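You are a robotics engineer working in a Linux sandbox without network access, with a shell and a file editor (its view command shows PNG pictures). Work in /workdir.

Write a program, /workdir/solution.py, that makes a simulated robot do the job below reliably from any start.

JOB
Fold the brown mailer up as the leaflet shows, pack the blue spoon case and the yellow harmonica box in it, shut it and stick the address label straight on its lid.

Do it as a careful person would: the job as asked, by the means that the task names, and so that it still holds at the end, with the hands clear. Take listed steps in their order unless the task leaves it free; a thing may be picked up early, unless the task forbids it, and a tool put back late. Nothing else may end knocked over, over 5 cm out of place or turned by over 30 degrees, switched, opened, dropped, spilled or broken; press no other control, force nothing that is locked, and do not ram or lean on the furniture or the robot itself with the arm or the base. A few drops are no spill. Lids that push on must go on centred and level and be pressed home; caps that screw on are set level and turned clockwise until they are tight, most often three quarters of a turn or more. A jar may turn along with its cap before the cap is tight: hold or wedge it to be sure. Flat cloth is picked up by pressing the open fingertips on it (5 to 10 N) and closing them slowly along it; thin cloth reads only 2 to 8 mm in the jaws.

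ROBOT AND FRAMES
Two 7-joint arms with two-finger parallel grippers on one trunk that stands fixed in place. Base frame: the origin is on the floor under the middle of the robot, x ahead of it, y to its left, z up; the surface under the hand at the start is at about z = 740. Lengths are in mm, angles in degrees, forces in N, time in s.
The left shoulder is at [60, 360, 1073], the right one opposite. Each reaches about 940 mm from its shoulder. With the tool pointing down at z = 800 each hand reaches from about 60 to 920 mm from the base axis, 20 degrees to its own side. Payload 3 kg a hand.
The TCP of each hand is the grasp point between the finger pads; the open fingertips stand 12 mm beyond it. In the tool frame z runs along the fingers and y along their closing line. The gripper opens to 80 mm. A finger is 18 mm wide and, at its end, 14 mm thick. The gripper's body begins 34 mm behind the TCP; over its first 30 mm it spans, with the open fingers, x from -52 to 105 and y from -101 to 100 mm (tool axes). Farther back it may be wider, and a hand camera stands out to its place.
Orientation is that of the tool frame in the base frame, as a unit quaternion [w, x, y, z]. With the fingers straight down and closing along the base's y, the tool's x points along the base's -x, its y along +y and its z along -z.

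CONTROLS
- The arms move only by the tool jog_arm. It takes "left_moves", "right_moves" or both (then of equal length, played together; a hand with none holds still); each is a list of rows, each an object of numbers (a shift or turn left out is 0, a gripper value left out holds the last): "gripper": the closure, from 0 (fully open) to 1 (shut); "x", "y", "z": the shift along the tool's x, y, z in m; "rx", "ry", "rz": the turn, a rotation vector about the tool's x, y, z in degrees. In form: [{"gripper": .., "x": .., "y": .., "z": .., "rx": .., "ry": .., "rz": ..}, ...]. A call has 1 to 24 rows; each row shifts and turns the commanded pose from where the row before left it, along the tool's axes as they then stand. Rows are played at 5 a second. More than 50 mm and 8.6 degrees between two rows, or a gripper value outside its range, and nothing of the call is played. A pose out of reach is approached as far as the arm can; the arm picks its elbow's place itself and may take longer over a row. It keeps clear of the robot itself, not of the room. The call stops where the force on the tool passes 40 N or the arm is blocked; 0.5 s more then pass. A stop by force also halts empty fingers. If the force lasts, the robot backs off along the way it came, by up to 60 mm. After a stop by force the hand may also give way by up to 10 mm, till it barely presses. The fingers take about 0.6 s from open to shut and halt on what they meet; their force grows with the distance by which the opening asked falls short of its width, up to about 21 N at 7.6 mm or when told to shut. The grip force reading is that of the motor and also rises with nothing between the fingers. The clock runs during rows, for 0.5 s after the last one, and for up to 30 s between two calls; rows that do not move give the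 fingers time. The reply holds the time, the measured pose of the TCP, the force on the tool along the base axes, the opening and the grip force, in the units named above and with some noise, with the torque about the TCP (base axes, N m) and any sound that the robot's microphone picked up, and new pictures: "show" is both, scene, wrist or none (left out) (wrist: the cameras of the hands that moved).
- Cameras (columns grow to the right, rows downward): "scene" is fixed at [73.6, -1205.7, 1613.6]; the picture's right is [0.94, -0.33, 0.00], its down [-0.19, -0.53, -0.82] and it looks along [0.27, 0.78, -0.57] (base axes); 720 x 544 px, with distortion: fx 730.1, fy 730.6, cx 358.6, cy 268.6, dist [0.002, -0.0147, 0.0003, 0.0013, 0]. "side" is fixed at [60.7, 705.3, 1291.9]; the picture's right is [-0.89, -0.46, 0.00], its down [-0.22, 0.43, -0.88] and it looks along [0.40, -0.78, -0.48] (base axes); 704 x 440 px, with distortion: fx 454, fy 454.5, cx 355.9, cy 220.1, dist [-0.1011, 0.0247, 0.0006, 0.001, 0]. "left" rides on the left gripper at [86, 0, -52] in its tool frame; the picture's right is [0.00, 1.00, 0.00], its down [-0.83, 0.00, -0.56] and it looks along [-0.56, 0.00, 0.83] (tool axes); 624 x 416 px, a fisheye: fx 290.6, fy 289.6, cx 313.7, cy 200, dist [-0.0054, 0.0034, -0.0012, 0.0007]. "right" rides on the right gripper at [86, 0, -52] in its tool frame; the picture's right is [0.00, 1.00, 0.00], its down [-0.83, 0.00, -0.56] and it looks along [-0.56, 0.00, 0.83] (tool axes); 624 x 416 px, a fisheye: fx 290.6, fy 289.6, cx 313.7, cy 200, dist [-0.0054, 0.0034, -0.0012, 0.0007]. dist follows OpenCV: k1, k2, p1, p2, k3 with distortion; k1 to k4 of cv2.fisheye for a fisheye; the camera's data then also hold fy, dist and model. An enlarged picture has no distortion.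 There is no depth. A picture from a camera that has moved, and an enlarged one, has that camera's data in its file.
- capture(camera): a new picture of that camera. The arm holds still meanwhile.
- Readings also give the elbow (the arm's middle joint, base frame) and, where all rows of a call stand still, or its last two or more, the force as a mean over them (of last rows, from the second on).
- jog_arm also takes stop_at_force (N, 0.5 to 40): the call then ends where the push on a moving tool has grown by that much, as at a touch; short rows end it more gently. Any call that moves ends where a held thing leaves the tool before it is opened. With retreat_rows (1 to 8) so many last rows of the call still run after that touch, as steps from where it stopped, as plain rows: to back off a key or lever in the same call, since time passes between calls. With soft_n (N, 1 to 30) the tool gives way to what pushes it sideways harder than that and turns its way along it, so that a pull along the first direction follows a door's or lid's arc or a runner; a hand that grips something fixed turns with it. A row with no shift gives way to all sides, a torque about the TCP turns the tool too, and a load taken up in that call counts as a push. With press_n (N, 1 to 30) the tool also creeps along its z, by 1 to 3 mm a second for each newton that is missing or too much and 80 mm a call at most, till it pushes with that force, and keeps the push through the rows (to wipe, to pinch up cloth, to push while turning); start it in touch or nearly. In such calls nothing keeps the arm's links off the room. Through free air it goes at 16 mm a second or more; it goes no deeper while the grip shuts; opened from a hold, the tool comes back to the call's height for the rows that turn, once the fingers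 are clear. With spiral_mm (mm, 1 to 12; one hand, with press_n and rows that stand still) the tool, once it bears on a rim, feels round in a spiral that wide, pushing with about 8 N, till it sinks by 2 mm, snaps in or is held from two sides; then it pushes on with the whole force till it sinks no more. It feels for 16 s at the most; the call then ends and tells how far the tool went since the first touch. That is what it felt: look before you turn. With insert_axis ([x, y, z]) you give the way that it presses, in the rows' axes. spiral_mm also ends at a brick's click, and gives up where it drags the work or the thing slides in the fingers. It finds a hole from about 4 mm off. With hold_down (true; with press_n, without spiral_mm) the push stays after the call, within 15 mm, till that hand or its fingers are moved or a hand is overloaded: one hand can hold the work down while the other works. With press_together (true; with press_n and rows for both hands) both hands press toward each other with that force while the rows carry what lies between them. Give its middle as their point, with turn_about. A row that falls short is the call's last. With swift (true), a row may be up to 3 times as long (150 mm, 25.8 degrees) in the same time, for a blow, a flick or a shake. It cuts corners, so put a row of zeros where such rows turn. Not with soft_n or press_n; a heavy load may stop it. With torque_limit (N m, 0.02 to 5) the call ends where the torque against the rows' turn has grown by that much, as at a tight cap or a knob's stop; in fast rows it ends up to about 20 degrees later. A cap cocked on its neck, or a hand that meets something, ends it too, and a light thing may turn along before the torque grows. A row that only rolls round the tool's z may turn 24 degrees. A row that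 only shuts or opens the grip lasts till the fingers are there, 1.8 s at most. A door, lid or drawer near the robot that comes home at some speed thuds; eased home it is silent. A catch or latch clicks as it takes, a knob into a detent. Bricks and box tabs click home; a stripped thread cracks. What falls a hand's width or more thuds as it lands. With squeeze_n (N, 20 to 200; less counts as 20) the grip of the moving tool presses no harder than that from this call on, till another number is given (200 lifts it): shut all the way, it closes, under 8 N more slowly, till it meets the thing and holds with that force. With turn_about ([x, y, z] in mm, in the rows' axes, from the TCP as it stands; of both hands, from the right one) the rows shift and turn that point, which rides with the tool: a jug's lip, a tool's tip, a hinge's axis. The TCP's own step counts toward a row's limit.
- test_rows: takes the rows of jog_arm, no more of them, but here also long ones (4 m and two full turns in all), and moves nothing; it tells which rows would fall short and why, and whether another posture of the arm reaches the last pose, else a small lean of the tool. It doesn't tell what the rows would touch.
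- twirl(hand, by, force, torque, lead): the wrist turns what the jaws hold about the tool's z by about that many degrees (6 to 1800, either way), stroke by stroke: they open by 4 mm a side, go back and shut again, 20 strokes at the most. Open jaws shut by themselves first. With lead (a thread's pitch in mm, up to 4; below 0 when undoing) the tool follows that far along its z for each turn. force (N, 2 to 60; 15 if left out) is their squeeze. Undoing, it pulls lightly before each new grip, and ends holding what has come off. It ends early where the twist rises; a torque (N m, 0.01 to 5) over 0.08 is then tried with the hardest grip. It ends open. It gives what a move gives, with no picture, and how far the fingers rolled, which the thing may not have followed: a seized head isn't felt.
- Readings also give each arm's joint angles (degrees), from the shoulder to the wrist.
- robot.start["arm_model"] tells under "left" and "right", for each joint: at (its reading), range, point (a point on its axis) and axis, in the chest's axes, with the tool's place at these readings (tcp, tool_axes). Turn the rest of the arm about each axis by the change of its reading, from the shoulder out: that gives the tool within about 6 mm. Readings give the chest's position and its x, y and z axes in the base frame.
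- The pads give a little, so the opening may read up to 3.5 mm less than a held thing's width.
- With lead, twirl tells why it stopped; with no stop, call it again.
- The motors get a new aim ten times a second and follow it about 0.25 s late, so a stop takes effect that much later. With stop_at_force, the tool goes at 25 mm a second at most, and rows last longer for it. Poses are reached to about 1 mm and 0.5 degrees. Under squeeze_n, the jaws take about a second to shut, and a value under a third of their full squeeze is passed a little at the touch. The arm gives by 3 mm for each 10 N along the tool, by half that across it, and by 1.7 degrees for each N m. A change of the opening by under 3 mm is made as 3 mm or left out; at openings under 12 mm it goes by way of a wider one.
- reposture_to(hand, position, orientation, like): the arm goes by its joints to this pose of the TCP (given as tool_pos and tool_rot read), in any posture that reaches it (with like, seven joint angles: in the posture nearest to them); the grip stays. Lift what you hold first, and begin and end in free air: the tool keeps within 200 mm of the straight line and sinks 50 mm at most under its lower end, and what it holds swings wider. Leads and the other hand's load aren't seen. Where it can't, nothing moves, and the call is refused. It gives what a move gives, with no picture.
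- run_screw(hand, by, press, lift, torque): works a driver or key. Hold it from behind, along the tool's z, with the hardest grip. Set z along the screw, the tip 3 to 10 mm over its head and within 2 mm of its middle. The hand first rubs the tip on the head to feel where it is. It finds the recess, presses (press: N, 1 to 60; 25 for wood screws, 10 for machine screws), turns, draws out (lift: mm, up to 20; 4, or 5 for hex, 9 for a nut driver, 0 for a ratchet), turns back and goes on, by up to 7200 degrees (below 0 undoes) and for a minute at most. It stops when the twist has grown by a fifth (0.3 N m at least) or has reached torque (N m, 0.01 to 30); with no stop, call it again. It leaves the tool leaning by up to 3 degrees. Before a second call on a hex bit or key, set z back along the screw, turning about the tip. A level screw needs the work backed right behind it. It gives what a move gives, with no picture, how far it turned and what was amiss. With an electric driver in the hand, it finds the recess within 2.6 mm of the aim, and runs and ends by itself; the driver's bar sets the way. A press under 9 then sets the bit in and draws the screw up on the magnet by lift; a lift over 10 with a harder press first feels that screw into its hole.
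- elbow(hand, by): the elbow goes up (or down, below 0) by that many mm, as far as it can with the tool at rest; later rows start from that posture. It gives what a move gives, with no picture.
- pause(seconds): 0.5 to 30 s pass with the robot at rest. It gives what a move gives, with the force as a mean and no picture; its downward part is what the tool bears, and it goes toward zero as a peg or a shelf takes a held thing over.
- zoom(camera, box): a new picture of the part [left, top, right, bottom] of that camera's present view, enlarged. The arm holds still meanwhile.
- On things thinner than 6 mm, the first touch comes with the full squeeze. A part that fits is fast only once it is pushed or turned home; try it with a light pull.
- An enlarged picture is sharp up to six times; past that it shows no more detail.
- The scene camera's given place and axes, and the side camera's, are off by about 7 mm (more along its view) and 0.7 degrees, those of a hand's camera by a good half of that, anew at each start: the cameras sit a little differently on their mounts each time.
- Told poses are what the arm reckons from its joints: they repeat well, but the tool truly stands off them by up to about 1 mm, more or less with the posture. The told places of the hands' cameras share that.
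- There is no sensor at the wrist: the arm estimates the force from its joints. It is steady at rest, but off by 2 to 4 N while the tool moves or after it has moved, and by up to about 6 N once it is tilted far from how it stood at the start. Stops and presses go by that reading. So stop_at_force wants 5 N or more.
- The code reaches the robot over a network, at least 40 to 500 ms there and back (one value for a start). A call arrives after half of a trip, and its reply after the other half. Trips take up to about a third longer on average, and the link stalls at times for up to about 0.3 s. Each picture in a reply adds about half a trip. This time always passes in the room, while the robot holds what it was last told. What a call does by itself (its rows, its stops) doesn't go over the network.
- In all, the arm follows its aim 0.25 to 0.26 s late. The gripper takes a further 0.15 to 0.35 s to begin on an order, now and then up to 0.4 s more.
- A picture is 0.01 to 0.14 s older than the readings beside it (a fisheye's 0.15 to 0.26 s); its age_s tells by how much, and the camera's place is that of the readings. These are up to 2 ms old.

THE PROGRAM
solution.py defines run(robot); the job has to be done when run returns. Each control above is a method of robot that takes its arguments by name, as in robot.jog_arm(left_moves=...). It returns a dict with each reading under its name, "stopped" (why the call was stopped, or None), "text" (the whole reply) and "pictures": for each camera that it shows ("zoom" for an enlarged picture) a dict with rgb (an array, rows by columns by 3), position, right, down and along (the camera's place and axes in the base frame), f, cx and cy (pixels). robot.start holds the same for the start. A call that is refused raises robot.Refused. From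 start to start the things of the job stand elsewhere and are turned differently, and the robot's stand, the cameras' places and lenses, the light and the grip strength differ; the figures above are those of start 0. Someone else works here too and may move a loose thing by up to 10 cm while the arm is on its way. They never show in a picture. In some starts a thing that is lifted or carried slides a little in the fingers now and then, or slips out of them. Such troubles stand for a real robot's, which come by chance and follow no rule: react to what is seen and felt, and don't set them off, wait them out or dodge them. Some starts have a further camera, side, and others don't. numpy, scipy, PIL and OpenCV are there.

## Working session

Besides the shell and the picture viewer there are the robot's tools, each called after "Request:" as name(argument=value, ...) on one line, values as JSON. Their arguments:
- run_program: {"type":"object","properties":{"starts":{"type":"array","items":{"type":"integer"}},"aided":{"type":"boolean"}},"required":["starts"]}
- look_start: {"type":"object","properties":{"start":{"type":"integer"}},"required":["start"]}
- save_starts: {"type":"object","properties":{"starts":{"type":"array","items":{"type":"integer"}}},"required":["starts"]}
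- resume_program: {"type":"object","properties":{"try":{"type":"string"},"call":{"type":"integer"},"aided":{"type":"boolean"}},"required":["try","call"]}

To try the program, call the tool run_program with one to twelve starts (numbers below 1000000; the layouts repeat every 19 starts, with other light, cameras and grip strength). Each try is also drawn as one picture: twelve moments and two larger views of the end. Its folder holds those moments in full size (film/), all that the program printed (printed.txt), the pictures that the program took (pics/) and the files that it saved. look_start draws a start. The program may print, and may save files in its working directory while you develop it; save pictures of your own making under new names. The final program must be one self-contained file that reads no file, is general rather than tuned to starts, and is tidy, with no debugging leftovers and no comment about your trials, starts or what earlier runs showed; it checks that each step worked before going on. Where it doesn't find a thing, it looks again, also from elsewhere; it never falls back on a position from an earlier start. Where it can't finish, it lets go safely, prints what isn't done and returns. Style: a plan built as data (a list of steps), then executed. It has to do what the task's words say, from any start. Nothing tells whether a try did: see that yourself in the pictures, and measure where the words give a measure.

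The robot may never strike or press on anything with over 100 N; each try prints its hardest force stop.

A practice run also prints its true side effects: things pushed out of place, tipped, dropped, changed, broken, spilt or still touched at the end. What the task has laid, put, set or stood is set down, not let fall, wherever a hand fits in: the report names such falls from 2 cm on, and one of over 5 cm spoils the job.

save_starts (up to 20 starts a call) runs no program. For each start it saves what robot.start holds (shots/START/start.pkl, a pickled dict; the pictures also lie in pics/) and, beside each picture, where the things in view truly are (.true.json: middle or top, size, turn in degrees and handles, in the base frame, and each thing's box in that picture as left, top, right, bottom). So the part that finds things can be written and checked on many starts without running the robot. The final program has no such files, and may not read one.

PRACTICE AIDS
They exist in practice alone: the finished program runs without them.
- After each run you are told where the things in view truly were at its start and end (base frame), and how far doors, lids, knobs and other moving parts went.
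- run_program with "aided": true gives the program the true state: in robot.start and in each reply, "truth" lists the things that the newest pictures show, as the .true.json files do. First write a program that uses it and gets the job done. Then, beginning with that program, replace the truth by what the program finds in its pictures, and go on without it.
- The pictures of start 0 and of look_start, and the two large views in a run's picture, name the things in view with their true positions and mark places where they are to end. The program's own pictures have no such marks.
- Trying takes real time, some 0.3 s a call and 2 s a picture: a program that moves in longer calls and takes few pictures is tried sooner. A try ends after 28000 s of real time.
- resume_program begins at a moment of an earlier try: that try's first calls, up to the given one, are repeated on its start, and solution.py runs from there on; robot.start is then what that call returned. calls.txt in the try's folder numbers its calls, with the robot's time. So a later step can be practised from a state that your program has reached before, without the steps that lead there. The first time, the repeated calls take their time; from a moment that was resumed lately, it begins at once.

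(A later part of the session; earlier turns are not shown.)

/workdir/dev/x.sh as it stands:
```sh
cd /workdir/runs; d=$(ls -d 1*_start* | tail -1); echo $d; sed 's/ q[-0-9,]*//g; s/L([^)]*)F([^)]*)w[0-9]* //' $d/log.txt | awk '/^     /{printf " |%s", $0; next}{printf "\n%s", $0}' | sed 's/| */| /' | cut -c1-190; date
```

```bash
cd /workdir; cat v2/e_fold.py
```

```text
# ---------------------------------------------------------------- folding

# The patches of bare table that the mailer and the hands need at each stage.
FLAT_ROOM = [(-238, 238, -70, 70), (-170, 170, -130, 250), (-100, 100, 0, 310), (-30, 30, -150, 0)]
BACK_ROOM = [(-238, 238, -70, 70), (-170, 170, 0, 250), (-100, 100, 0, 310), (60, 240, 200, 340)]
SIDE_ROOM = [(-238, 238, -70, 70), (-200, 200, 0, 175)]
BOX_ROOM = [(-200, 200, -80, 200), (-120, 120, 0, 240)]


def drag(job, way):
    """Slide the blank along the frames, caged by a fingertip in each notch between back ear and lid wing.
    The fingertips feel for the table, and then keep just clear of it."""
    def notch(frame, side, out, z):
        return frame.tool(side, (133 + out, 133.5 + 0.6 * out, z), 0, width=0)

    job.travel({side: notch(job.box, side, 10, 15) for side in NAME}, 120)
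    job.press({side: notch(job.box, side, 10, 0) for side in NAME}, 4)
    level = {side: job.pose(side).p[2] - TABLE - TIP + 1.7 for side in NAME}
    z = dict(level)
    job.move({side: [notch(job.box, side, 10, z[side])] for side in NAME})
    for frames in ([job.box], way[:3], way[3:6], way[6:]):
        for side in NAME:
            z[side] += 0.7 * (level[side] + TABLE + TIP - job.pose(side).p[2])
        job.move({side: [notch(frame, side, 0, z[side]) for frame in frames] for side in NAME}, step=10)
        job.box = frames[-1]
    job.move({side: [notch(job.box, side, 4, z[side]), notch(job.box, side, 4, 20)] for side in NAME}, step=10)


def lay_square(job):
    site = job.site(FLAT_ROOM, 425, -40)
    for _ in range(4):
        job.look()
        if job.box.near(site, 12, 3):
            return
        drag(job, job.route(site))
    job.look()
    require(job.box.near(site, 30, 8), "the blank does not follow the fingertips")


def edge_push(box, v, z, lean=0):
    return box.tool(LEFT, (0, v, z), -90, (0, -lean), 0, (-9, 0, TIP))


def prise_front(job):
    """From touching the table, skim up to the flat front wall and lift its edge till the crease gives.
    The blank slides a little; gives the v at which the crease ends up."""
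    def push(v, z):
        return edge_push(job.box, v, z)

    def tips():
        return job.box.local(job.pose(LEFT).p) + (0, 9, -TIP)

    table = z = tips()[2]
    job.go(LEFT, push(-131, z), step=0.7)
    while tips()[2] < table + 0.25 and z < table + 2:
        z += 0.3
        job.go(LEFT, push(-131, z))
    idle = job.force(LEFT)
    for v in span(-128.5, -111, 2.5):
        job.go(LEFT, push(v, z), step=0.8)
        if (job.force(LEFT) - idle) @ job.box.R[:, 1] < -8.5:
            break
    #@ job.log('load', 0)
    crease = min(tips()[1] + 59, -59)
    job.go(LEFT, *(push(*arc((crease, z), crease - v, a, -1)) for a in (1.5, 3, 6, 10, 15, 20, 25, 30, 35, 40, 44)))
    #@ job.log('lift')
    _, v, height = tips()
    crease = np.clip(v + math.sqrt(max(59 ** 2 - (height - z) ** 2, 0)), -64, -48)
    job.go(LEFT, *(push(*arc((crease, z), radius, a, -1)) for radius, a in ((58, 38), (60, 32), (62, 26), (66, 20))),
           push(crease - 68, 18))
    return crease


def raise_front(job):
    """The right hand holds the floor down; the left one lifts the wall's edge by friction and folds it over."""
    box, crease = job.box, -64
    if job.bends["front"] > 75:
        return

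    def hold(up):
        return box.tool(RIGHT, (0, 30, BOARD + up), -90, (0, 42), 60, (-9, 0, TIP))

    def fold(a):
        return edge_push(box, *arc((crease - 4, BOARD), 44, a, -1), np.interp(a, [70, 130], [20, 30]))

    job.travel({RIGHT: hold(20), LEFT: edge_push(box, -131, 20)}, 120)
    job.move({RIGHT: [hold(4)], LEFT: [edge_push(box, -131, 4)]}, step=10)
    job.move({RIGHT: [hold(-4.5)], LEFT: [edge_push(box, -131, -3)]}, step=GENTLY)
    if job.bends["front"] < 9:
        crease = prise_front(job)
    job.go(LEFT, edge_push(box, crease - 68, 20, 20), step=4)
    job.go(LEFT, edge_push(box, crease - 68, 9, 20), edge_push(box, crease - 56, 9, 20), *map(fold, (12, 18, 24)), step=4)
    job.go(LEFT, *map(fold, span(30, 164, 6)))
    job.wait(3)
    #@ job.log('over')
    job.go(LEFT, *map(fold, span(156, 70, 8)))
    job.go(RIGHT, hold(8), step=3)
    job.move({LEFT: [box.tool(LEFT, (60, -100, 120), -90, (5, -15))], RIGHT: [box.tool(RIGHT, (70, 40, 100), -90, (5, 25))]})
    job.bends.update({"front": 88, "left front ear": -30, "right front ear": -30})
    job.look(loose={"front": 8, "left front ear": 15, "right front ear": 15})
    require(job.shows({"front": 88}, {"front": 45}), "the front wall does not stand")


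def take_front(job, side):
    """Pinch the front wall; if the lid's weight has tipped the floor up, bring that down."""
    def grip(width, up=0, tilt=job.bends["base"]):
        return job.box.tipped((0, 64, BOARD / 2), u=tilt).tool(side, (76, -64, 47 + up), 0, (10, 0), width, TCP)

    if job.holds[side] == "front":
        return
    job.travel({side: grip(40, 40)}, np.clip(job.aim[side].p[2] - TABLE, 120, 240))     # over an upright lid
    job.go(side, grip(40), step=15)
    job.grip(side, 0)
    job.wait(0.5)
    job.holds[side] = "front"
    #@ job.log('pinch', 0)
    require(1.5 < job.pose(side).width < 6, "the front wall is not in the jaws")
    if job.bends["base"]:
        job.go(side, *(grip(0, 0, a) for a in span(job.bends["base"], 0, 4)))
        job.bends["base"] = 0


def release(job, side):
    """Let go of the mailer, and stand by at the side."""
    what, job.holds[side] = job.holds[side], None
    if what == "tuck":
        job.go(side, *(tuck_grip(job.box, side, a, 92) for a in span(LID_HELD, LID_AT_REST, 4)))
        job.bends.update({"lid": LID_AT_REST - 90, "tuck": 64})
    if what == "rim":
        job.go(side, job.shifted(side, 8 * UP), step=3)
    elif what:
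        job.grip(side, 40)
    if what:
        job.go(side, job.shifted(side, -45 * job.aim[side].R[:, 2]))
        standby = job.box.tool(side, (200, 120 if what == "tuck" else -30, 170 if what == "tuck" else 130), 0, (10, 0))
        job.go(side, *job.swing(side, job.aim[side], standby))


def carry(job, side, goal, loose=None):
    """Slide the mailer by its front wall, and keep hold of it."""
    take_front(job, side)
    if not job.box.near(goal, 10, 2):
        held, box = job.aim[side], job.box
        way = [place.at(0, 0, 1.5) for place in job.route(goal)] + [goal]
        job.go(side, *(box.carry(held, place) for place in way), step=20)
        job.box = goal
    job.raise_elbow(side)
    held = job.box
    job.look(loose=loose)
    require(1.5 < job.pose(side).width < 6, "the front wall has slipped out of the jaws")
    require(abs(wrap(job.box.yaw - held.yaw)) < 4, "the mailer has caught on something")


def crease_back(job):
    """The right hand holds the back wall on the table while the left one swings the floor up by its front wall."""
    if job.bends["back"] > 21:
        return
    carry(job, LEFT, job.site(BACK_ROOM, 425, -40), HANGING_LID)
    box, held = job.box, job.aim[LEFT]
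    hold = box.tool(RIGHT, (66, 92, BOARD), 90, (0, 18), 34, (9, 0, TIP))

    def lifted(a):
        return box.carry(held, box.tipped((0, 64, BOARD / 2), u=-a).tipped((0, -64, BOARD / 2), u=a / 6))

    job.travel({RIGHT: hold._replace(p=hold.p + 20 * UP)}, 140)
    job.press({RIGHT: hold}, 12)
    #@ job.log('held')
    job.go(LEFT, *map(lifted, span(0, 66, 4)))
    job.wait(3)
    #@ job.log('lifted')
    job.go(LEFT, *map(lifted, span(66, 40, 4)))
    job.go(RIGHT, job.shifted(RIGHT, 8 * UP), step=3)
    job.go(RIGHT, job.shifted(RIGHT, box.R @ (60, 0, 40)), job.shifted(RIGHT, box.R @ (200, 0, 100)))
    job.go(LEFT, *map(lifted, span(40, 0, 4)))
    job.bends.update({"front": 89, "back": 29})
    job.look(loose=HANGING_LID)
    require(job.bends["back"] > 21, "the back wall has not bent")


def raise_back(job):
    """The left hand holds the floor down; the right one sweeps the lid far over, and the back wall with it."""
    if job.bends["back"] > 48:
        return
    site = job.site(BACK_ROOM, 425, -40)
    if job.holds[LEFT] != "front" or not job.box.near(site, 30, 8):
        carry(job, LEFT, site, HANGING_LID)
    box, rest = job.box, max(job.bends["back"] + 0.75 * job.bends["lid"], 27)       # the angle of the flap's edge
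    hold = box.tool(LEFT, (78, -12, BOARD), -90, (0, -22), 70, (9, 0, TIP))

    def behind(a, out=0):
        """The flap's edge rides on the slanted finger, which draws back a little so as not to wedge."""
        v, z = arc((64, BOARD / 2), 203, a)
        drawn = np.interp(a, [50, 80], [0, 1])
        return box.tool(RIGHT, (79 + 3 * drawn + out, v + 18 * sin(a), z - 27 + 8 * drawn), 0, (38, 0), 0)

    job.travel({RIGHT: behind(rest - 7, 60)}, 170)
    job.go(RIGHT, behind(rest - 7), behind(rest + 2), step=8)
    #@ job.log('under')
    release(job, LEFT)
    job.travel({LEFT: hold._replace(p=hold.p + box.R @ (0, 10, 25))}, 140)
    job.press({LEFT: hold}, 15)
    #@ job.log('held')
    job.go(RIGHT, *map(behind, span(rest + 2, 110, 3)))
    job.wait(8)
    #@ job.log('over')
    job.go(RIGHT, *map(behind, span(110, 50, 5)), behind(50, 90))
    job.go(LEFT, job.shifted(LEFT, 8 * UP), job.shifted(LEFT, box.R @ (0, 10, 25)), step=5)
    job.look(loose={**HANGING_LID, "back": (30, 45, 60)})
    require(job.bends["back"] > 45, "the back wall does not stand")


HANGING_LID = {"back": 8, "lid": 3}
UPRIGHT_LID = {"lid": 3}
SEESAW = {"back": (0, 15, 28, 45, 60, 15, 30), "base": (0, 0, 0, 0, 0, -15, -30), "lid": 3}

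# Fingertip paths round the ears: u, v, z, the camera's azimuth, and the lean along u and v.
BACK_EAR = [(176, 122, 75, -10, 15, 8), (163, 120, 46, -10, 20, 8), (151, 116, 22, -10, 25, 8),
            (149, 83, 26, -10, 25, 8), (147, 66, 31, -20, 22, 5), (139, 52, 35, -30, 18, 3),
            (126, 41, 37, -40, 15, 0), (110, 35, 37, -48, 12, 0), (94, 35, 37, -58, 8, 0),
            (79, 41, 36, -70, 5, 0), (68, 54, 34, -80, 5, 0), (68, 58, 33, -80, 5, 0)]
FRONT_EAR = [(*point, 0, 10, 0) for point in [
    (137, -116, 80), (137, -116, 35), (148, -76, 35), (146, -53, 35), (136, -37, 35), (120, -26, 35),
    (106, -22, 35), (96, -20, 35), (84, -21, 35), (71, -27, 35), (68, -31, 35)]]


def fold_ears(job, side):
    """Bend both ears of one side far inward, so that they spring back to square."""
    release(job, side)
    hand_room = [(side * 190, side * 298, 55, 130), (side * 150, side * 215, 0, 212)]
    carry(job, -side, job.site(SIDE_ROOM + hand_room, 520, 0), HANGING_LID)
    ears = [NAME[side] + " back ear", NAME[side] + " front ear"]
    for way in (BACK_EAR, FRONT_EAR):
        poses = [job.box.tool(side, (u, v, z), camera, lean, 0) for u, v, z, camera, *lean in way]
        job.travel({side: poses[0]}, 110)
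        job.go(side, *poses[1:-4], step=12)
        job.go(side, *poses[-4:], step=8)
        job.wait(3)
        #@ job.log('ear')
        job.go(side, *poses[:-7:-1], poses[-6]._replace(p=poses[-6].p + job.box.R @ (side * 20, 0, 60)))
    job.bends.update(dict.fromkeys(ears, 92))
    job.look(loose=HANGING_LID)
    for ear in ears:
        require(job.shows({ear: 92}, {ear: -20}), f"the {ear} is not turned in")


def take_ear(job, side):
    """Pinch a back ear and set the back wall upright by it."""
    def grip(width, wall=job.bends["back"], up=0):
        return job.box.tipped((0, 64, BOARD / 2), u=wall - 90).tool(side, (100, 28, 43 + up), -90, (0, -8), width, TCP)

    job.travel({side: grip(36)._replace(p=job.box.world((side * 100, 30, 110)))}, 110)
    job.go(side, grip(36, up=25), grip(36), step=12)
    job.grip(side, 0)
    job.holds[side] = "ear"
    job.go(side, *(grip(0, a) for a in span(job.bends["back"], 97, 4)))
    #@ job.log('righted')
    require(1.5 < job.pose(side).width < 6, "the back ear is not in the jaws")
    job.bends.update({"back": 92})


def roll_up(job, side, rolled):
    """The other hand rolls the mailer, to lift this side off the table. If it slips in the jaws, the mailer
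    rolls less or its back wall sags; then it is set down again. Gives how far this side has swung back."""
    held, back = job.aim[-side], job.bends["back"]
    job.go(-side, *(job.box.carry(held, rolled(a)) for a in (12, 24)), step=12)
    #@ if f'{job.k}:slip' in job.faults: job.faults.remove(f'{job.k}:slip'); job.go(-side, job.box.carry(held, rolled(12)))
    views = job.photograph(side)
    guesses = [(23, 0), (15, 0), (5, 0)] + [(23, sag) for sag in (10, 22, 35) if not job.locked]
    fits = [fit(views, MAILER, rolled(roll), {**job.bends, "back": back - sag}, {} if job.locked else {"back": 8})
            for roll, sag in guesses]
    found, (roll, _) = max(zip(fits, guesses), key=lambda pair: job.merit(pair[0], fits))
    #@ job.fitted(found); print('      rolls %.0f' % back, *['%d/%.0f:%.2f' % (g[0], f.bends['back'], job.merit(f, fits)) for f, g in zip(fits, guesses)])
    if roll < 23 or found.bends["back"] < back - 7:
        job.go(-side, *(job.box.carry(held, rolled(a)) for a in span(24, 23 - roll, 6)), step=12)
        raise Trouble("the mailer has slipped in the jaws")
    return side * wrap(found.frame.yaw - job.box.yaw)


def side_finger(job, side, u, z, camera, lean, width=0, back=0):
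    """The inner fingertip at u, z, abreast of the side's front tab or so far `back` from it."""
    return job.box.tool(side, (u, back - 29, z), camera, (lean, 0), width, (0, width / 2, TIP))


def raise_side(job, side):
    """Lift a side on a fingertip, and push its upper part over the ears. Where it lies flat, the other hand
    first rolls the mailer; if that swings it back, the fingertip starts farther back and draws it straight."""
    box, held, back = job.box, job.aim[-side], 0

    def rolled(roll):
        return box.tipped((-side * 103, 0, 0), v=-side * roll)

    def finger(*way):
        return [side_finger(job, side, u, z, 0, 25, back=back) for u, z in way]

    if sprung_side(job, side):
        job.travel({side: finger((245, 110))[0]}, 170)
        job.go(side, *finger((240, 60)), step=12)
        job.go(side, *finger((200, 68), (177, 80), (162, 86)), step=4)
    else:
        back = np.clip(7 * (roll_up(job, side, rolled) - 1.3), 0, 28)
        #@ print('      back %.1f' % back)
        job.travel({side: finger((255, 110))[0]}, 170)
        job.go(side, *finger((250, 90)), step=12)
        #@ job.log('rolled')
        job.go(side, *finger((212, 90), (205, 108)), step=8)
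        job.move({side: finger((197, 115), (186, 111), (177, 96), (162, 86)),
                  -side: [box.carry(held, rolled(a)) for a in (18, 12, 6, 0)]}, step=4)
    #@ job.log('raised')
    #@ if f'{job.k}:loose' in job.faults: job.faults.remove(f'{job.k}:loose'); job.grip(-side, 14)
    over = [(147, 98, -30, 25, 0, back * 2 / 3), (120, 108, -60, 30, 0, back / 3),
            (87, 104, -90, 35, 0), (83, 100, -90, 36, 25), (80, 96, -90, 36, 60)]
    job.go(side, *(side_finger(job, side, *entry) for entry in over), step=5)


def fold_side(job, side):
    """Raise a side wall, fold its inner wall down between the fingers, and press the tabs into their slots."""
    def jaws(*way):
        return [side_finger(job, side, u, z, -90, lean, width) for u, z, lean, width in way]

    if sprung_side(job, side) and job.bends[NAME[side] + " top"] > 25:
        job.travel({side: jaws((195, 150, 25, 76))[0]}, 150)
        job.go(side, *jaws((195, 100, 25, 76)), step=12)
        job.go(side, *jaws((140, 90, 35, 76), (105, 84, 45, 76), (53, 80, 40, 66), (58, 62, 30, 54)), step=4)
        #@ job.log('again')
        down = jaws((60, 52, 26, 50), (58, 38, 20, 50))
    else:
        raise_side(job, side)
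        job.go(side, *jaws((73, 85, 35, 60), (62, 65, 32, 58)), step=4, stop_at_force=20)
        #@ job.log('astride')
        down = jaws((60, 52, 26, 55), (58, 38, 20, 53))
    job.go(side, *down, step=3, stop_at_force=20)
    job.go(side, *jaws((60, 25, 12, 48), (70, 19, 4, 36)), step=3)
    #@ job.log('240')
    job.go(side, *jaws((80, 17, 0, 26)), step=2)
    #@ job.log('250')
    job.go(side, *jaws((87, 19.5, 0, 18)), step=1.5)
    job.go(side, *jaws((97.5, 24, 2, 4)), step=1.5)
    press_tabs(job, side)


def press_tabs(job, side):
    """With the double wall in the jaws, push its tabs into their slots: by the pads first, then by the palm.
    Pads that slip are shut harder."""
    def astride(z, width):
        return job.box.tool(side, (100, -29, z), -90, width=width)

    for attempt, width in enumerate((4, 0, 0, 4, 0, 0)):
        if attempt:
            job.go(side, astride(22 + attempt, 16))
            job.grip(side, width)
        if job.pose(side).width > 11:
            job.wait(2)
        #@ job.log('shut')
        require(7 < job.pose(side).width < 24, f"the {NAME[side]} wall is not in the jaws")
        z, most = 15 + attempt if attempt else 12, 32 + attempt / 2
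        while not job.clicks and z > 1 and job.force(side)[2] < (most - 3 if job.pose(side).width < 11.5 else 18):
            job.go(side, astride(z, width), step=1)
            #@ job.log(f'z{z:.0f}', 0)
            z -= np.clip((most - job.force(side)[2]) / 3.3, 1, 4)
        if not job.clicks:
            job.wait(3)
        job.go(side, astride(19, 16))
        job.go(side, astride(9.5, 16), step=1.5)
        #@ job.log('seated')
        if job.clicks:
            break
    require(job.clicks, f"the tabs of the {NAME[side]} side do not click home")
    job.clicks = 0
    job.locked.add(side)
    job.bends.update({NAME[side] + part: 90 for part in (" wall", " top", " inner")}, back=90, front=90, lid=0)
    job.go(side, astride(20, 26))
    job.go(side, astride(90, 26))


def any_side(side):
    """The ways in which a side may stand: flat, sprung back from some stage of its folding, or shut."""
    parts = {" wall": (5, 45, 50, 52, 90), " top": (0, 10, 40, 56, 80), " inner": (0, 5, 10, 45, 100)}
    return {NAME[side] + part: angles for part, angles in parts.items()}


def sprung_side(job, side):
    """The loose creases of a side that has been raised before and has sprung half back; none if it lies flat."""
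    return dict.fromkeys(any_side(side), 12) if job.bends[NAME[side] + " wall"] > 28 else {}


def fold_first_side(job):
    if RIGHT not in job.locked:
        carry(job, RIGHT, job.site(SIDE_ROOM, 520, 0), HANGING_LID)
        take_ear(job, LEFT)
        release(job, RIGHT)
        job.look(loose={"back": 3, **sprung_side(job, RIGHT)})
        fold_side(job, RIGHT)
    check_side(job, RIGHT)


def fold_second_side(job):
    if LEFT not in job.locked:
        take_front(job, RIGHT)
        release(job, LEFT)
        job.look(loose={**UPRIGHT_LID, **sprung_side(job, LEFT)})
        fold_side(job, LEFT)
    check_side(job, LEFT)


def check_side(job, side):
    job.look(loose=UPRIGHT_LID)
    wall = NAME[side] + " wall"
    require(job.shows({wall: 90}, {wall: 50}), f"the {wall} has sprung open")
```

```bash
cd /workdir; for s in 102; do echo "#### $s"; sed 's/ q[-0-9,]*//g' runs/115_start$s/log.txt | awk '/^== 5 /{f=1} /^== 7 /{f=0} f' | cut -c1-260 | head -70; done; ls runs/115_start102
```

```text
#### 102
== 5 turn in the right ears (call 115, 204 s) 
      site [528. -52.] blocked 0
[119] pinch   L(-76 -64 47)F(-1 1 -0)w3 R(140 16 242)F(-2 1 1)w80 box(-1 1 2|0|0) 
      via [ 428. -103.] -89 [483.1 -87.3] [528. -52.] cost 30 instead of 30
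[124] look    sup 0.56/0.55 moved(-2 -1|0.3) back~50 lid~2 | box(1 1 2|-0|0) 
[128] ear     L(-75 -62 48)F(-1 1 0)w3 R(69 58 45)F(0 -2 -0)w0 box(-0 2 2|1|0) back=46 rbear=154
[133] ear     L(-75 -62 48)F(0 0 -0)w3 R(70 -31 47)F(0 0 2)w0 box(1 1 2|-0|0) rbear=88 rfear=158
[138] look    sup 0.52/0.51 moved(0 -0|0.1) back~47 lid~0 | box(1 3 2|-0|0) back=49 rfear=90
      shows right back ear 0.81 of 2479
      shows right front ear 0.99 of 1296
== 6 turn in the left ears (call 138, 252 s) 
      site [528. -52.] blocked 0
[145] pinch   L(-202 -30 142)F(-1 1 -0)w40 R(76 -64 47)F(-0 0 0)w3 box(1 1 2|-0|0) 
[148] look    sup 0.66/0.66 moved(1 0|-0.1) back~49 lid~-1 | box(-1 0 2|-0|0) 
  TEXT[150] stopped in row 7 (left hand): the force on the tool passed its limit at 40 N (the readings are from after the stop); the commanded pose is now the measured one
turn in the left ears: stopped in row 7 (left hand): the force on the tool passed its limit at 40 N (the readings are from after the stop); the commanded pose is now the measured one
   at ['fold_ears:982', 'go:186', 'move:210']
[150] FAILED  L(-160 119 46)F(-1 0 -0)w8 R(75 -64 47)F(-1 0 0)w3 box(-1 0 2|-0|0) 
[159] look    sup 0.61/0.61 moved(-0 -0|-0.1) back~50 | box(-0 1 1|-0|0) 
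      site [528. -52.] blocked 0
[163] pinch   L(-140 21 242)F(1 1 0)w80 R(77 -65 46)F(1 -0 2)w3 box(-0 -1 2|1|0) 
[166] look    sup 0.66/0.66 moved(1 -2|0.2) back~49 lid~0 | box(-1 0 2|1|0) 
[170] ear     L(-69 57 46)F(-1 -0 0)w0 R(76 -63 47)F(-1 0 2)w3 box(-1 1 2|-0|0) lbear=154
[175] ear     L(-71 -31 47)F(-0 1 0)w0 R(77 -63 46)F(1 -1 1)w3 box(-1 0 2|-0|0) lfear=158 lbear=88
[179] look    sup 0.65/0.64 moved(0 1|-0.1) back~50 lid~-1 | box(-1 1 2|-0|0) lfear=90
      shows left back ear 0.97 of 2316
      shows left front ear 0.98 of 1238
calls.txt
film
film.png
fit015.pkl
fit015l.jpg
fit015r.jpg
fit021.pkl
fit021l.jpg
fit021r.jpg
fit035.pkl
fit035l.jpg
fit035r.jpg
fit070.pkl
fit070l.jpg
fit070r.jpg
fit079.pkl
fit079r.jpg
fit094.pkl
fit094r.jpg
fit115.pkl
fit115l.jpg
fit115r.jpg
fit124.pkl
fit124r.jpg
fit138.pkl
fit138r.jpg
fit148.pkl
fit148l.jpg
fit159.pkl
fit159l.jpg
fit159r.jpg
fit166.pkl
fit166l.jpg
fit179.pkl
fit179l.jpg
fit182.pkl
fit182l.jpg
fit193.pkl
fit193r.jpg
fit196.pkl
fit196r.jpg
fit226.pkl
fit226r.jpg
fit237.pkl
fit237l.jpg
fit240.pkl
fit240l.jpg
fit263.pkl
fit263l.jpg
fit263r.jpg
fit272.pkl
fit272l.jpg
fit275.pkl
fit275l.jpg
fit286.pkl
fit286l.jpg
fit286r.jpg
fit295.pkl
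fit295l.jpg
fit298.pkl
fit298l.jpg
fit329.pkl
fit329l.jpg
fit334.pkl
fit334l.jpg
log.txt
map.png
pics
printed.txt
solution.py
state1.pkl
state10.pkl
state2.pkl
state3.pkl
state4.pkl
state5.pkl
state6.pkl
state7.pkl
state8.pkl
state9.pkl
trace.jsonl
```

```bash
cd /workdir; for s in 100 95; do echo "#### $s"; sed 's/ q[-0-9,]*//g' runs/115_start$s/log.txt | awk '/^== 7 /{f=1} f' | cut -c1-260 | head -50; done
```

```text
#### 100
== 7 fold the right side (call 154, 324 s) 
      site [528.   0.] blocked 0
[158] look    sup 0.68/0.68 moved(-0 0|-0.0) | box(-1 -1 2|1|0) 
[162] righted L(-101 22 39)F(-0 1 3)w3 R(76 -64 46)F(0 2 -1)w3 box(-0 -1 2|1|0) back=90
[169] look    sup 0.80/0.80 moved(-0 -1|0.1) back~89 | box(0 1 1|0|0) 
[172] look    sup 0.76/0.76 moved(-8 0|0.2) | box(1 1 3|0|23) lwall=24
      rolls 89 23/89:0.46 15/91:-0.55 5/87:-0.83 23/88:0.47 23/65:-0.12 23/51:-0.27
      back 0.0
[174] rolled  L(-116 23 37)F(-1 -1 6)w3 R(256 -29 102)F(1 0 -0)w0 box(-8 1 43|0|24) 
[176] raised  L(-100 24 39)F(-2 -0 4)w3 R(167 -30 97)F(4 0 -1)w0 box(-1 0 2|-1|1) lwall=10 rwall=54 rtop=7 rinne=6
fold the right side: INJECTED raised
   at ['fold_first_side:1139', 'fold_side:1074', 'raise_side:1055']
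[176] FAILED  L(-100 24 39)F(-2 -0 4)w3 R(167 -30 97)F(4 0 -1)w0 box(-1 0 2|-1|1) 
[187] look    sup 0.14/-0.06 moved(-46 -19|-4.2) back~50 rwall~28 rtop~6 rinne~4 | box(-3 -3 41|-0|39) back=50 lfear=86 rwall=24 rtop=1 rinne=1
[193] look    sup 0.21/-0.05 moved(-19 -18|-2.3) back~42 rwall~38 rtop~6 rinne~1 | box(-30 -4 41|-2|39) 
fold the right side: the mailer is not to be seen as it should lie
   at ['look:626']
[193] FAILED  L(-140 19 342)F(0 0 -1)w80 R(140 20 342)F(1 2 -1)w80 box(-49 -21 41|-5|39) 
[201] look    sup 0.13/-0.12 moved(-53 -22|-2.0) back~45 rwall~42 rtop~2 rinne~-2 | box(5 1 41|-3|39) 
[207] look    sup 0.24/-0.02 moved(-55 -17|-3.5) back~52 rwall~16 rtop~7 rinne~6 | box(6 -4 41|-1|39) 
fold the right side: the mailer is not to be seen as it should lie
   at ['look:626']
[207] FAILED  L(-140 19 342)F(2 -0 -2)w80 R(140 21 342)F(0 1 -2)w80 box(-49 -21 41|-5|39) 
[215] look    sup 0.12/-0.13 moved(-52 -22|-1.8) back~45 rwall~40 rtop~4 | box(3 1 41|-3|39) 
[221] look    sup 0.25/-0.01 moved(-54 -17|-3.6) back~52 rwall~15 rtop~8 rinne~7 | box(6 -4 41|-1|39) 
fold the right side: the mailer is not to be seen as it should lie
   at ['look:626']
[221] FAILED  L(-140 19 342)F(-1 -0 -2)w80 R(140 22 342)F(1 0 -1)w80 box(-49 -21 41|-5|39) 
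Not done: fold the right side; fold the left side; lay the lid back; fold the right wing; fold the left wing; pack the spoon case; push it to the back; pack the harmonica box; crease the tuck flap; shut the lid; lay the label on the lid; press it on
#### 95
== 7 fold the right side (call 163, 333 s) 
      site [524.   0.] blocked 0
[166] look    sup 0.67/0.65 moved(0 -0|0.0) | box(-1 0 2|0|0) 
[170] righted L(-101 23 39)F(-1 1 0)w3 R(74 -65 47)F(-0 -1 2)w3 box(-1 0 2|0|1) back=90
[176] look    sup 0.69/0.68 moved(-1 -1|0.3) back~89 | box(0 1 2|-0|1) 
[179] look    sup 0.57/0.57 moved(-8 4|1.4) | box(2 -1 3|0|23) lwall=22 ltop=2
      rolls 89 23/89:0.29 15/90:-0.45 5/90:-0.75 23/89:0.29 23/71:-0.07 23/60:-0.16
      back 0.5
[181] rolled  L(-115 24 38)F(0 0 2)w3 R(255 -29 101)F(1 2 0)w0 box(-6 5 44|3|23) 
[183] raised  L(-100 24 40)F(-0 0 0)w3 R(166 -29 96)F(2 -0 -1)w0 box(2 4 3|2|1) rwall=58 rtop=7 rinne=6 lwall=9
[186] astride L(-100 24 40)F(0 -1 1)w14 R(91 -30 60)F(1 -1 0)w57 box(-152 8 14|1|11) rfear=71 fron=81 rwall=31 rtop=2 rinne=2 back=48
[188] 240     L(-99 24 40)F(1 0 0)w14 R(87 -29 30)F(-1 0 0)w36 box(-171 17 1|3|0) rwall=24 rtop=1 rinne=1
[189] 250     L(-99 24 40)F(-1 -0 0)w14 R(91 -29 30)F(1 1 -0)w26 box(-171 17 1|3|0) 
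[191] shut    L(-99 24 40)F(-1 -0 0)w14 R(99 -30 36)F(-1 2 0)w4 box(-171 17 1|3|0) 
fold the right side: the right wall is not in the jaws
   at ['fold_first_side:1139', 'fold_side:1085', 'press_tabs:1101']
[191] FAILED  L(-99 24 40)F(-1 -0 0)w14 R(99 -30 36)F(-1 2 0)w4 box(-171 17 1|3|0) 
[203] look    sup 0.07/-0.61 moved(-64 29|1.4) back~54 rwall~48 rtop~51 rinne~41 | box(-107 -10 1|1|0) 
[209] look    sup 0.12/-0.36 moved(-66 23|13.2) back~56 rwall~52 rtop~56 rinne~45 | box(-103 18 1|-11|0) 
fold the right side: the mailer is not to be seen as it should lie
   at ['look:626']
[209] FAILED  L(-140 20 342)F(-1 -0 -0)w80 R(140 19 342)F(0 2 -0)w80 box(-171 17 1|3|0) 
[217] look    sup 0.08/-0.65 moved(-57 29|1.5) back~53 rwall~51 rtop~52 rinne~41 | box(-114 -9 1|1|0) 
[223] look    sup 0.30/-0.16 moved(-84 26|2.1) back~54 rwall~63 rtop~69 rinne~44 | box(-87 -6 1|1|0) 
fold the right side: the mailer is not to be seen as it should lie
   at ['look:626']
[223] FAILED  L(-140 21 342)F(-2 -0 0)w80 R(140 19 342)F(0 0 -1)w80 box(-171 17 1|3|0) 
[231] look    sup 0.15/-0.19 moved(-66 21|14.1) back~54 rwall~77 rtop~65 rinne~45 | box(-102 22 1|-11|0) 
[237] look    sup 0.10/-0.51 moved(-72 26|2.0) back~50 rwall~45 rtop~50 rinne~40 | box(-99 -5 1|1|0) 
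fold the right side: the mailer is not to be seen as it should lie
   at ['look:626']
[237] FAILED  L(-140 20 342)F(-1 0 0)w80 R(140 19 342)F(1 1 -1)w80 box(-171 17 1|3|0) 
Not done: fold the right side; fold the left side; lay the lid back; fold the right wing; fold the left wing; pack the spoon case; push it to the back; pack the harmonica box; crease the tuck flap; shut the lid; lay the label on the lid; press it on
```

```bash
cd /workdir; cat v2/z_dev.py; cat mk.py; diff <(cat v2_106/*.py) <(cat v2/*.py) | head -200
```

```text
import json, pickle, base64, traceback
from PIL import Image
np.set_printoptions(precision=1, suppress=True, linewidth=170)
import builtins
def print(*a):
    with open('log.txt', 'a') as f: builtins.print(*a, file=f)
    t = str(a[0])
    if not t.startswith(('[', '==', '  ')): builtins.print(t[:110])
TRUE = {'the spoon case': 'blue spoon case', 'the harmonica box': 'yellow harmonica box', 'the label': 'address label'}
def ab(k):
    k = k.replace('brown mailer ', '').replace('outer wall', 'wall').replace('wall top', 'top').replace('inner wall', 'inner').replace('lid wing', 'wing').replace('tuck flap', 'tuck').replace('front wall', 'front').replace('back wall', 'back').split()
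    return ''.join(w[0] for w in k[:-1]) + k[-1][:4]
class Job(Job):
    KEEP = 'aim trims holds locked box bends clear seen face truth prev n'.split()
    def __init__(s, robot):
        super().__init__(robot); s.truth = {}; s.prev = {}; s.n = 0; s.first = 0; s.note(robot.start); s.k = 0; s.faults = set(FAULTS.get(round(float(robot.start['pictures']['left']['position'][0])), ())) if not RESUME else set(FAULTS.get(0, ()))
        if RESUME:
            st = pickle.loads(base64.b64decode(RESUME)); s.first = st.pop('step')
            def frame(a):
                if a is None: return None
                f = Frame(0, 0, 0); f.origin, f.R = a; return f
            st['aim'] = {k: Pose(*a) for k, a in st['aim'].items()}; st['box'] = frame(st['box']); st['seen'] = {k: frame(a) for k, a in st['seen'].items()}
            st['clear'] = np.unpackbits(st['clear'])[:GRID[..., 0].size].reshape(GRID.shape[:2]) > 0
            s.__dict__.update(st)
    def begin(s, number, step):
        if number < s.first or number > LAST + 1: return True
        s.k = number
        if number > 0:
            st = {k: getattr(s, k) for k in s.KEEP}; raw = lambda f: f and (f.origin, f.R)
            st.update(step=number, aim={k: tuple(a) for k, a in s.aim.items()}, box=raw(s.box), seen={k: raw(f) for k, f in s.seen.items()}, clear=np.packbits(s.clear))
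            pickle.dump(st, open(f'state{number}.pkl', 'wb'))
        if number > LAST or not step: return True
        print(f'== {number} {step.name} (call {s.n}, {s.state["time"]:.0f} s)', s.shoved())
    def shoved(s):
        o = ''
        for k, t in s.truth.items():
            if any(w in k for w in ('tray', 'feeder', 'leaflet')):
                now = np.r_[t['centre'][:2], t['yaw']]; d = now - s.prev.setdefault('at ' + k, now)
                if np.abs(d).max() > 3: o += f' SHOVED {k} {d}'; s.prev['at ' + k] = now
        return o
    def note(s, r):
        t = r.get('truth')
        if t:
            if isinstance(t, dict): t = t.get('things', t)
            for x in t: s.truth[x['name']] = dict(x, n=s.n)
    def call(s, control, **a):
        r = super().call(control, **a); s.n += 1; s.note(r)
        extra = [l for l in r['text'].split('\n') if l.strip() and not l.startswith(('truth', 'time:', 'left_', 'right_', 'chest ', 'left joints', 'right joints', 'stops so far'))]
        if extra and control not in ('capture', 'zoom', 'elbow'): print(f'  TEXT[{s.n}]', ' | '.join(extra)[:160])
        with open('trace.jsonl', 'a') as f:
            f.write(json.dumps([s.n, control, [t.name + ':' + str(t.lineno) for t in traceback.extract_stack()[-5:-1]]] + [[s.state.get(h + k) for k in ('_tool_pos', '_tool_rot', '_contact_force', '_width', '_joint angles')] for h in NAME.values()], default=lambda x: x.tolist()) + '\n')
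        return r
    def changes(s):
        now = {ab(k): v['now'] for k, v in s.truth.items() if 'now' in v}
        d = {k: v for k, v in now.items() if abs(v - s.prev.get(k, 0)) > (0.9 if k[1:] in ('top', 'inne') else 2.5)}; s.prev.update(d)
        o = ' '.join(f'{k}={v:.0f}' for k, v in d.items()); m = s.truth.get('brown mailer')
        if m and s.box and m['n'] > s.n - 3: o = 'box(%.0f %.0f %.0f|%.0f|%s) ' % (*s.box.local(np.array(m['centre'], float)), wrap(m['yaw'] - s.box.yaw), m.get('tilt')) + o
        return o
    def log(s, tag, pic=1):
        if pic and LOGS:
            for c in ('scene', 'side')[:LOGS]:
                try: s.robot.start['pictures'][c] if not RESUME else 0; s.call('capture', camera=c)
                except (Trouble, KeyError): pass
        F = s.box
        print(f'[{s.n}] {tag:7s}', *[NAME[h][0].upper() + '(%.0f %.0f %.0f)F(%.0f %.0f %.0f)w%.0f q%.0f,%.0f,%.0f' % (*F.local(s.pose(h).p), *F.R.T @ s.force(h), s.pose(h).width, *s.joints(h)[[2, 4, 5]]) for h in NAME], s.changes())
        if f'{s.k}:{tag}' in s.faults: s.faults.remove(f'{s.k}:{tag}'); raise Trouble('INJECTED ' + tag)
    def fitted(s, r):
        keep, s.box = s.box, r.frame
        print(f'[{s.n}] look    sup {r.support["all"]:.2f}/{s.merit(r):.2f} moved(%.0f %.0f|%.1f)' % (*keep.local(r.frame.origin)[:2], wrap(r.frame.yaw - keep.yaw)), *[f'{ab(k)}~{v:.0f}' for k, v in r.bends.items() if abs(v - s.bends.get(k, 0)) > .5], '|', s.changes()); s.box = keep
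        s.overlay(MAILER, r)
    def overlay(s, shape, r):
        for view in s.views:
            im = np.ascontiguousarray(view.lens['rgb']).copy()
            for l in shape.loops(r.frame, r.bends, view.eye): cv2.polylines(im, [np.round(view.pixels(l) * 8).astype(np.int32)], True, (255, 0, 255), 1, cv2.LINE_AA, 3)
            Image.fromarray(im).save(f'fit{s.n:03d}{NAME[view.side][0]}.jpg', quality=88)
        pickle.dump(dict(views=[(v.lens, v.side) for v in s.views], trims=s.trims, frame=(r.frame.origin, r.frame.R), bends=r.bends, truth=s.truth, shape=shape.name), open(f'fit{s.n:03d}.pkl', 'wb'))
    def spotted(s, shape, F):
        t = s.truth.get(TRUE[shape.name])
        print(f'[{s.n}] {shape.name}', 'NOT FOUND' if not F else t and 'off (%.1f %.1f %.1f|%.1f) tilt %s' % (*F.local(np.array(t['centre'], float)), wrap(t['yaw'] - F.yaw, 180), t.get('tilt')) or F.origin)
        if F: s.overlay(shape, Fit(F, {}, {}))
    def save_map(s): Image.fromarray(np.uint8(s.clear.T[::-1, ::-1]) * 255).save('map.png')
    def failed(s):
        print('   at', [t.name + ':' + str(t.lineno) for t in traceback.extract_tb(__import__('sys').exc_info()[2])][1:4])
        if s.box: s.log('FAILED')
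#!/usr/bin/env python3
"""mk.py [final] [-l LAST] [-g LOGS] [-r RUNDIR STEP]"""
import json,sys,glob,re,pickle,base64
a=sys.argv[1:]; opt=lambda k,d,n=1:(a[a.index(k)+n] if k in a else d)
src=''.join(open(f).read() for f in sorted(glob.glob('/workdir/v2/[a-y]_*.py')))
if 'final' in a: src=re.sub(r'(?m)^ *#@ .*\n','',src)
else:
    R=None
    if '-r' in a:
        d=glob.glob('/workdir/runs/'+opt('-r',0))[0]; b=open(f'{d}/state{opt("-r",0,2)}.pkl','rb').read(); R=base64.b64encode(b); print('resume',d.split('/')[-1],pickle.loads(b)['n'])
    FA={}
    for e in opt('-f','').split():
        k,v=e.split('='); FA[round(json.load(open(sorted(glob.glob(f'/workdir/runs/*_start{k}/pics/000_left.json'))[-1]))['position'][0]) if k!='r' else 0]=v.split(',')
    if FA: print(FA)
    src=src.replace('#@ ','')+f'\n\nFAULTS={FA!r}'+f'\n\nLAST={opt("-l",99)}; LOGS={opt("-g",1)}; RESUME={R!r}\n'+open('/workdir/v2/z_dev.py').read()
compile(src,'s','exec'); open('/workdir/solution.py','w').write(src)
29a30
> GENTLY = 0.6        # mm a row at which a fingertip meets something rigid without a knock
193c194
<     def move(self, paths, step=45.0):
---
>     def move(self, paths, step=45.0, **limits):
198,199c199,200
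<             reply = self.call("jog_arm", **{NAME[side] + "_moves": [self.row(side, stop) for stop in way[:size]]
<                                             for side, way in stops.items()})
---
>             rows = {NAME[side] + "_moves": [self.row(side, stop) for stop in way[:size]] for side, way in stops.items()}
>             reply = self.call("jog_arm", **rows, **limits)
282c283
<             self.move(sunk(depths), step=1)
---
>             self.move(sunk(depths), step=GENTLY)
738c739
<     job.clear = cv2.morphologyEx(clear, cv2.MORPH_OPEN, np.ones((7, 7), np.uint8)) > 0
---
>     job.clear = cv2.morphologyEx(clear, cv2.MORPH_OPEN, np.ones((21, 21), np.uint8)) > 0
834c835
<     job.move({RIGHT: [hold(-4.5)], LEFT: [edge_push(box, -131, -3)]}, step=0.9)
---
>     job.move({RIGHT: [hold(-4.5)], LEFT: [edge_push(box, -131, -3)]}, step=GENTLY)
857c858
<     job.travel({side: grip(40, 40)}, 120)
---
>     job.travel({side: grip(40, 40)}, np.clip(job.aim[side].p[2] - TABLE, 120, 240))     # over an upright lid
975c976,977
<     carry(job, -side, job.site(SIDE_ROOM + [(side * 190, side * 298, 55, 130)], 520, 0), HANGING_LID)
---
>     hand_room = [(side * 190, side * 298, 55, 130), (side * 150, side * 215, 0, 212)]
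>     carry(job, -side, job.site(SIDE_ROOM + hand_room, 520, 0), HANGING_LID)
1008c1010
<     rolls less or its back wall sags; then it is set down again."""
---
>     rolls less or its back wall sags; then it is set down again. Gives how far this side has swung back."""
1020a1023
>     return side * wrap(found.frame.yaw - job.box.yaw)
1023,1026c1026,1034
< def fold_side(job, side):
<     """The other hand rolls the mailer so that this one gets under the side; it raises the wall, folds
<     the inner wall down between its fingers, and presses the tabs into their slots."""
<     box, held = job.box, job.aim[-side]
---
> def side_finger(job, side, u, z, camera, lean, width=0, back=0):
>     """The inner fingertip at u, z, abreast of the side's front tab or so far `back` from it."""
>     return job.box.tool(side, (u, back - 29, z), camera, (lean, 0), width, (0, width / 2, TIP))
> 
> 
> def raise_side(job, side):
>     """Lift a side on a fingertip, and push its upper part over the ears. Where it lies flat, the other hand
>     first rolls the mailer; if that swings it back, the fingertip starts farther back and draws it straight."""
>     box, held, back = job.box, job.aim[-side], 0
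1031,1032c1039,1040
<     def finger(u, z, camera, lean, width=0):
<         return box.tool(side, (u, -29, z), camera, (lean, 0), width, (0, width / 2, TIP))
---
>     def finger(*way):
>         return [side_finger(job, side, u, z, 0, 25, back=back) for u, z in way]
1033a1042,1063
>     if sprung_side(job, side):
>         job.travel({side: finger((245, 110))[0]}, 170)
>         job.go(side, *finger((240, 60)), step=12)
>         job.go(side, *finger((200, 68), (177, 80), (162, 86)), step=4)
>     else:
>         back = np.clip(7 * (roll_up(job, side, rolled) - 1.3), 0, 28)
>         #@ print('      back %.1f' % back)
>         job.travel({side: finger((255, 110))[0]}, 170)
>         job.go(side, *finger((250, 90)), step=12)
>         #@ job.log('rolled')
>         job.go(side, *finger((212, 90), (205, 108)), step=8)
>         job.move({side: finger((197, 115), (186, 111), (177, 96), (162, 86)),
>                   -side: [box.carry(held, rolled(a)) for a in (18, 12, 6, 0)]}, step=4)
>     #@ job.log('raised')
>     #@ if f'{job.k}:loose' in job.faults: job.faults.remove(f'{job.k}:loose'); job.grip(-side, 14)
>     over = [(147, 98, -30, 25, 0, back * 2 / 3), (120, 108, -60, 30, 0, back / 3),
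>             (87, 104, -90, 35, 0), (83, 100, -90, 36, 25), (80, 96, -90, 36, 60)]
>     job.go(side, *(side_finger(job, side, *entry) for entry in over), step=5)
> 
> 
> def fold_side(job, side):
>     """Raise a side wall, fold its inner wall down between the fingers, and press the tabs into their slots."""
1035c1065
<         return [finger(u, z, -90, lean, width) for u, z, lean, width in way]
---
>         return [side_finger(job, side, u, z, -90, lean, width) for u, z, lean, width in way]
1037,1039c1067,1069
<     if sprung_side(job, side):
<         job.travel({side: finger(195, 150, -90, 25, 76)}, 150)
<         job.go(side, finger(195, 100, -90, 25, 76), step=12)
---
>     if sprung_side(job, side) and job.bends[NAME[side] + " top"] > 25:
>         job.travel({side: jaws((195, 150, 25, 76))[0]}, 150)
>         job.go(side, *jaws((195, 100, 25, 76)), step=12)
1042c1072
<         job.go(side, *jaws((60, 52, 26, 50), (58, 38, 20, 50)), step=3)
---
>         down = jaws((60, 52, 26, 50), (58, 38, 20, 50))
1044,1053c1074,1075
<         roll_up(job, side, rolled)
<         job.travel({side: finger(255, 110, 0, 25)}, 170)
<         job.go(side, finger(250, 90, 0, 25), step=12)
<         #@ job.log('rolled')
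<         job.go(side, finger(212, 90, 0, 25), finger(205, 108, 0, 25), step=8)
<         job.move({side: [finger(u, z, 0, 25) for u, z in ((197, 115), (186, 111), (177, 96), (162, 86))],
<                   -side: [box.carry(held, rolled(a)) for a in (18, 12, 6, 0)]}, step=4)
<         job.go(side, finger(147, 98, -30, 25), finger(120, 108, -60, 30),
<                *jaws((87, 104, 35, 0), (83, 100, 36, 25), (80, 96, 36, 60)), step=5)
<         job.go(side, *jaws((73, 85, 35, 60), (62, 65, 32, 58)), step=4)
---
>         raise_side(job, side)
>         job.go(side, *jaws((73, 85, 35, 60), (62, 65, 32, 58)), step=4, stop_at_force=20)
1055c1077,1078
<         job.go(side, *jaws((60, 52, 26, 55), (58, 38, 20, 53)), step=3)
---
>         down = jaws((60, 52, 26, 55), (58, 38, 20, 53))
>     job.go(side, *down, step=3, stop_at_force=20)
1260c1283,1284
<         job.go(LEFT, inside(3), step=5)
---
>         job.go(LEFT, inside(9), step=5)
>         job.go(LEFT, inside(3), step=GENTLY)
```

```bash
cd /workdir; cat dev/tr.py; python3 dev/tr.py 115_start102 146 156 L; sed -n 146,153p runs/115_start102/calls.txt | cut -c1-400; grep -n "^\[150\]" runs/115_start102/log.txt; ls runs/115_start102/pics | sed -n 1,200p | tr '\n' ' '
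```

```text
import sys,json,glob,numpy as np
np.set_printoptions(precision=0,suppress=True,linewidth=200)
d=glob.glob('/workdir/runs/'+sys.argv[1])[0]; a,b=int(sys.argv[2]),int(sys.argv[3]); H=sys.argv[4] if len(sys.argv)>4 else 'LR'
for l in open(d+'/trace.jsonl'):
    n,c,w,L,R=json.loads(l)
    if a<=n<=b and c not in('capture',):
        print(n,c[:3],[x for x in w if x.split(':')[0] not in('move','go','call','run','<module>')][-1],*[f'{k}{np.array(X[0]).round().astype(int)} F{np.array(X[2]).round().astype(int)} w{X[3]:.0f} q{np.array(X[4]).round().astype(int)}'.replace('  ',' ').replace('  ',' ').replace('[ ','[') for k,X in (('L',L),('R',R)) if k in H])
146 jog travel:258 L[546 90 982] F[0 0 -1] w80 q[3 8 26 123 -5 49 -57]
147 pau wait:161 L[546 90 983] F[0 0 -1] w80 q[3 8 26 123 -5 49 -57]
149 jog travel:258 L[650 129 828] F[1 1 0] w0 q[-3 38 23 106 4 42 -67]
150 jog fold_ears:982 L[645 109 786] F[0 1 0] w8 q[-7 45 28 106 8 34 -73]
151 jog grip:189 L[645 109 786] F[0 1 0] w28 q[-7 45 28 106 8 34 -73]
152 jog let_go:1545 L[654 187 880] F[1 0 1] w28 q[-17 32 30 110 11 45 -78]
153 jog grip:189 L[654 187 880] F[1 0 1] w28 q[-17 32 30 110 11 45 -78]
154 jog let_go:1545 L[654 187 880] F[0 0 1] w28 q[-17 32 30 110 11 45 -78]
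155 jog travel:258 L[547 88 983] F[0 0 -2] w80 q[-2 9 32 123 -6 50 -57]
156 rep untwist:176 L[547 88 982] F[0 0 -1] w80 q[-2 9 32 123 -6 50 -57]
146 265.2 s jog_arm
147 266.3 s pause
148 266.4 s capture
149 268.8 s jog_arm
150 270.6 s jog_arm
151 271.7 s jog_arm
152 274.9 s jog_arm
153 276.1 s jog_arm
53:[150] FAILED  L(-160 119 46)F(-1 0 -0)w8 q28,8,34 R(75 -64 47)F(-1 0 0)w3 q15,18,10 box(-1 0 2|-0|0) 
000_left.json 000_left.png 000_right.json 000_right.png 000_scene.json 000_scene.png 000_side.json 000_side.png 003_left.json 003_left.png 004_right.json 004_right.png 011_left.json 011_left.png 012_right.json 012_right.png 017_left.json 017_left.png 018_right.json 018_right.png 024_left.json 024_left.png 025_right.json 025_right.png 042_left.json 042_left.png 043_right.json 043_right.png 087_left.json 087_left.png 088_right.json 088_right.png 099_right.json 099_right.png 118_right.json 118_right.png 142_left.json 142_left.png 143_right.json 143_right.png 153_right.json 153_right.png 169_right.json 169_right.png 180_left.json 180_left.png 192_left.json 192_left.png 193_right.json 193_right.png 200_left.json 200_left.png 215_left.json 215_left.png 218_left.json 218_left.png 230_right.json 230_right.png 233_right.json 233_right.png 266_right.json 266_right.png 278_left.json 278_left.png 281_left.json 281_left.png 305_left.json 305_left.png 306_right.json 306_right.png 316_left.json 316_left.png 319_left.json 319_left.png 329_left.json 329_left.png 330_right.json 330_right.png 340_left.json 340_left.png 343_left.json 343_left.png 376_left.json 376_left.png 381_left.json 381_left.png 
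```

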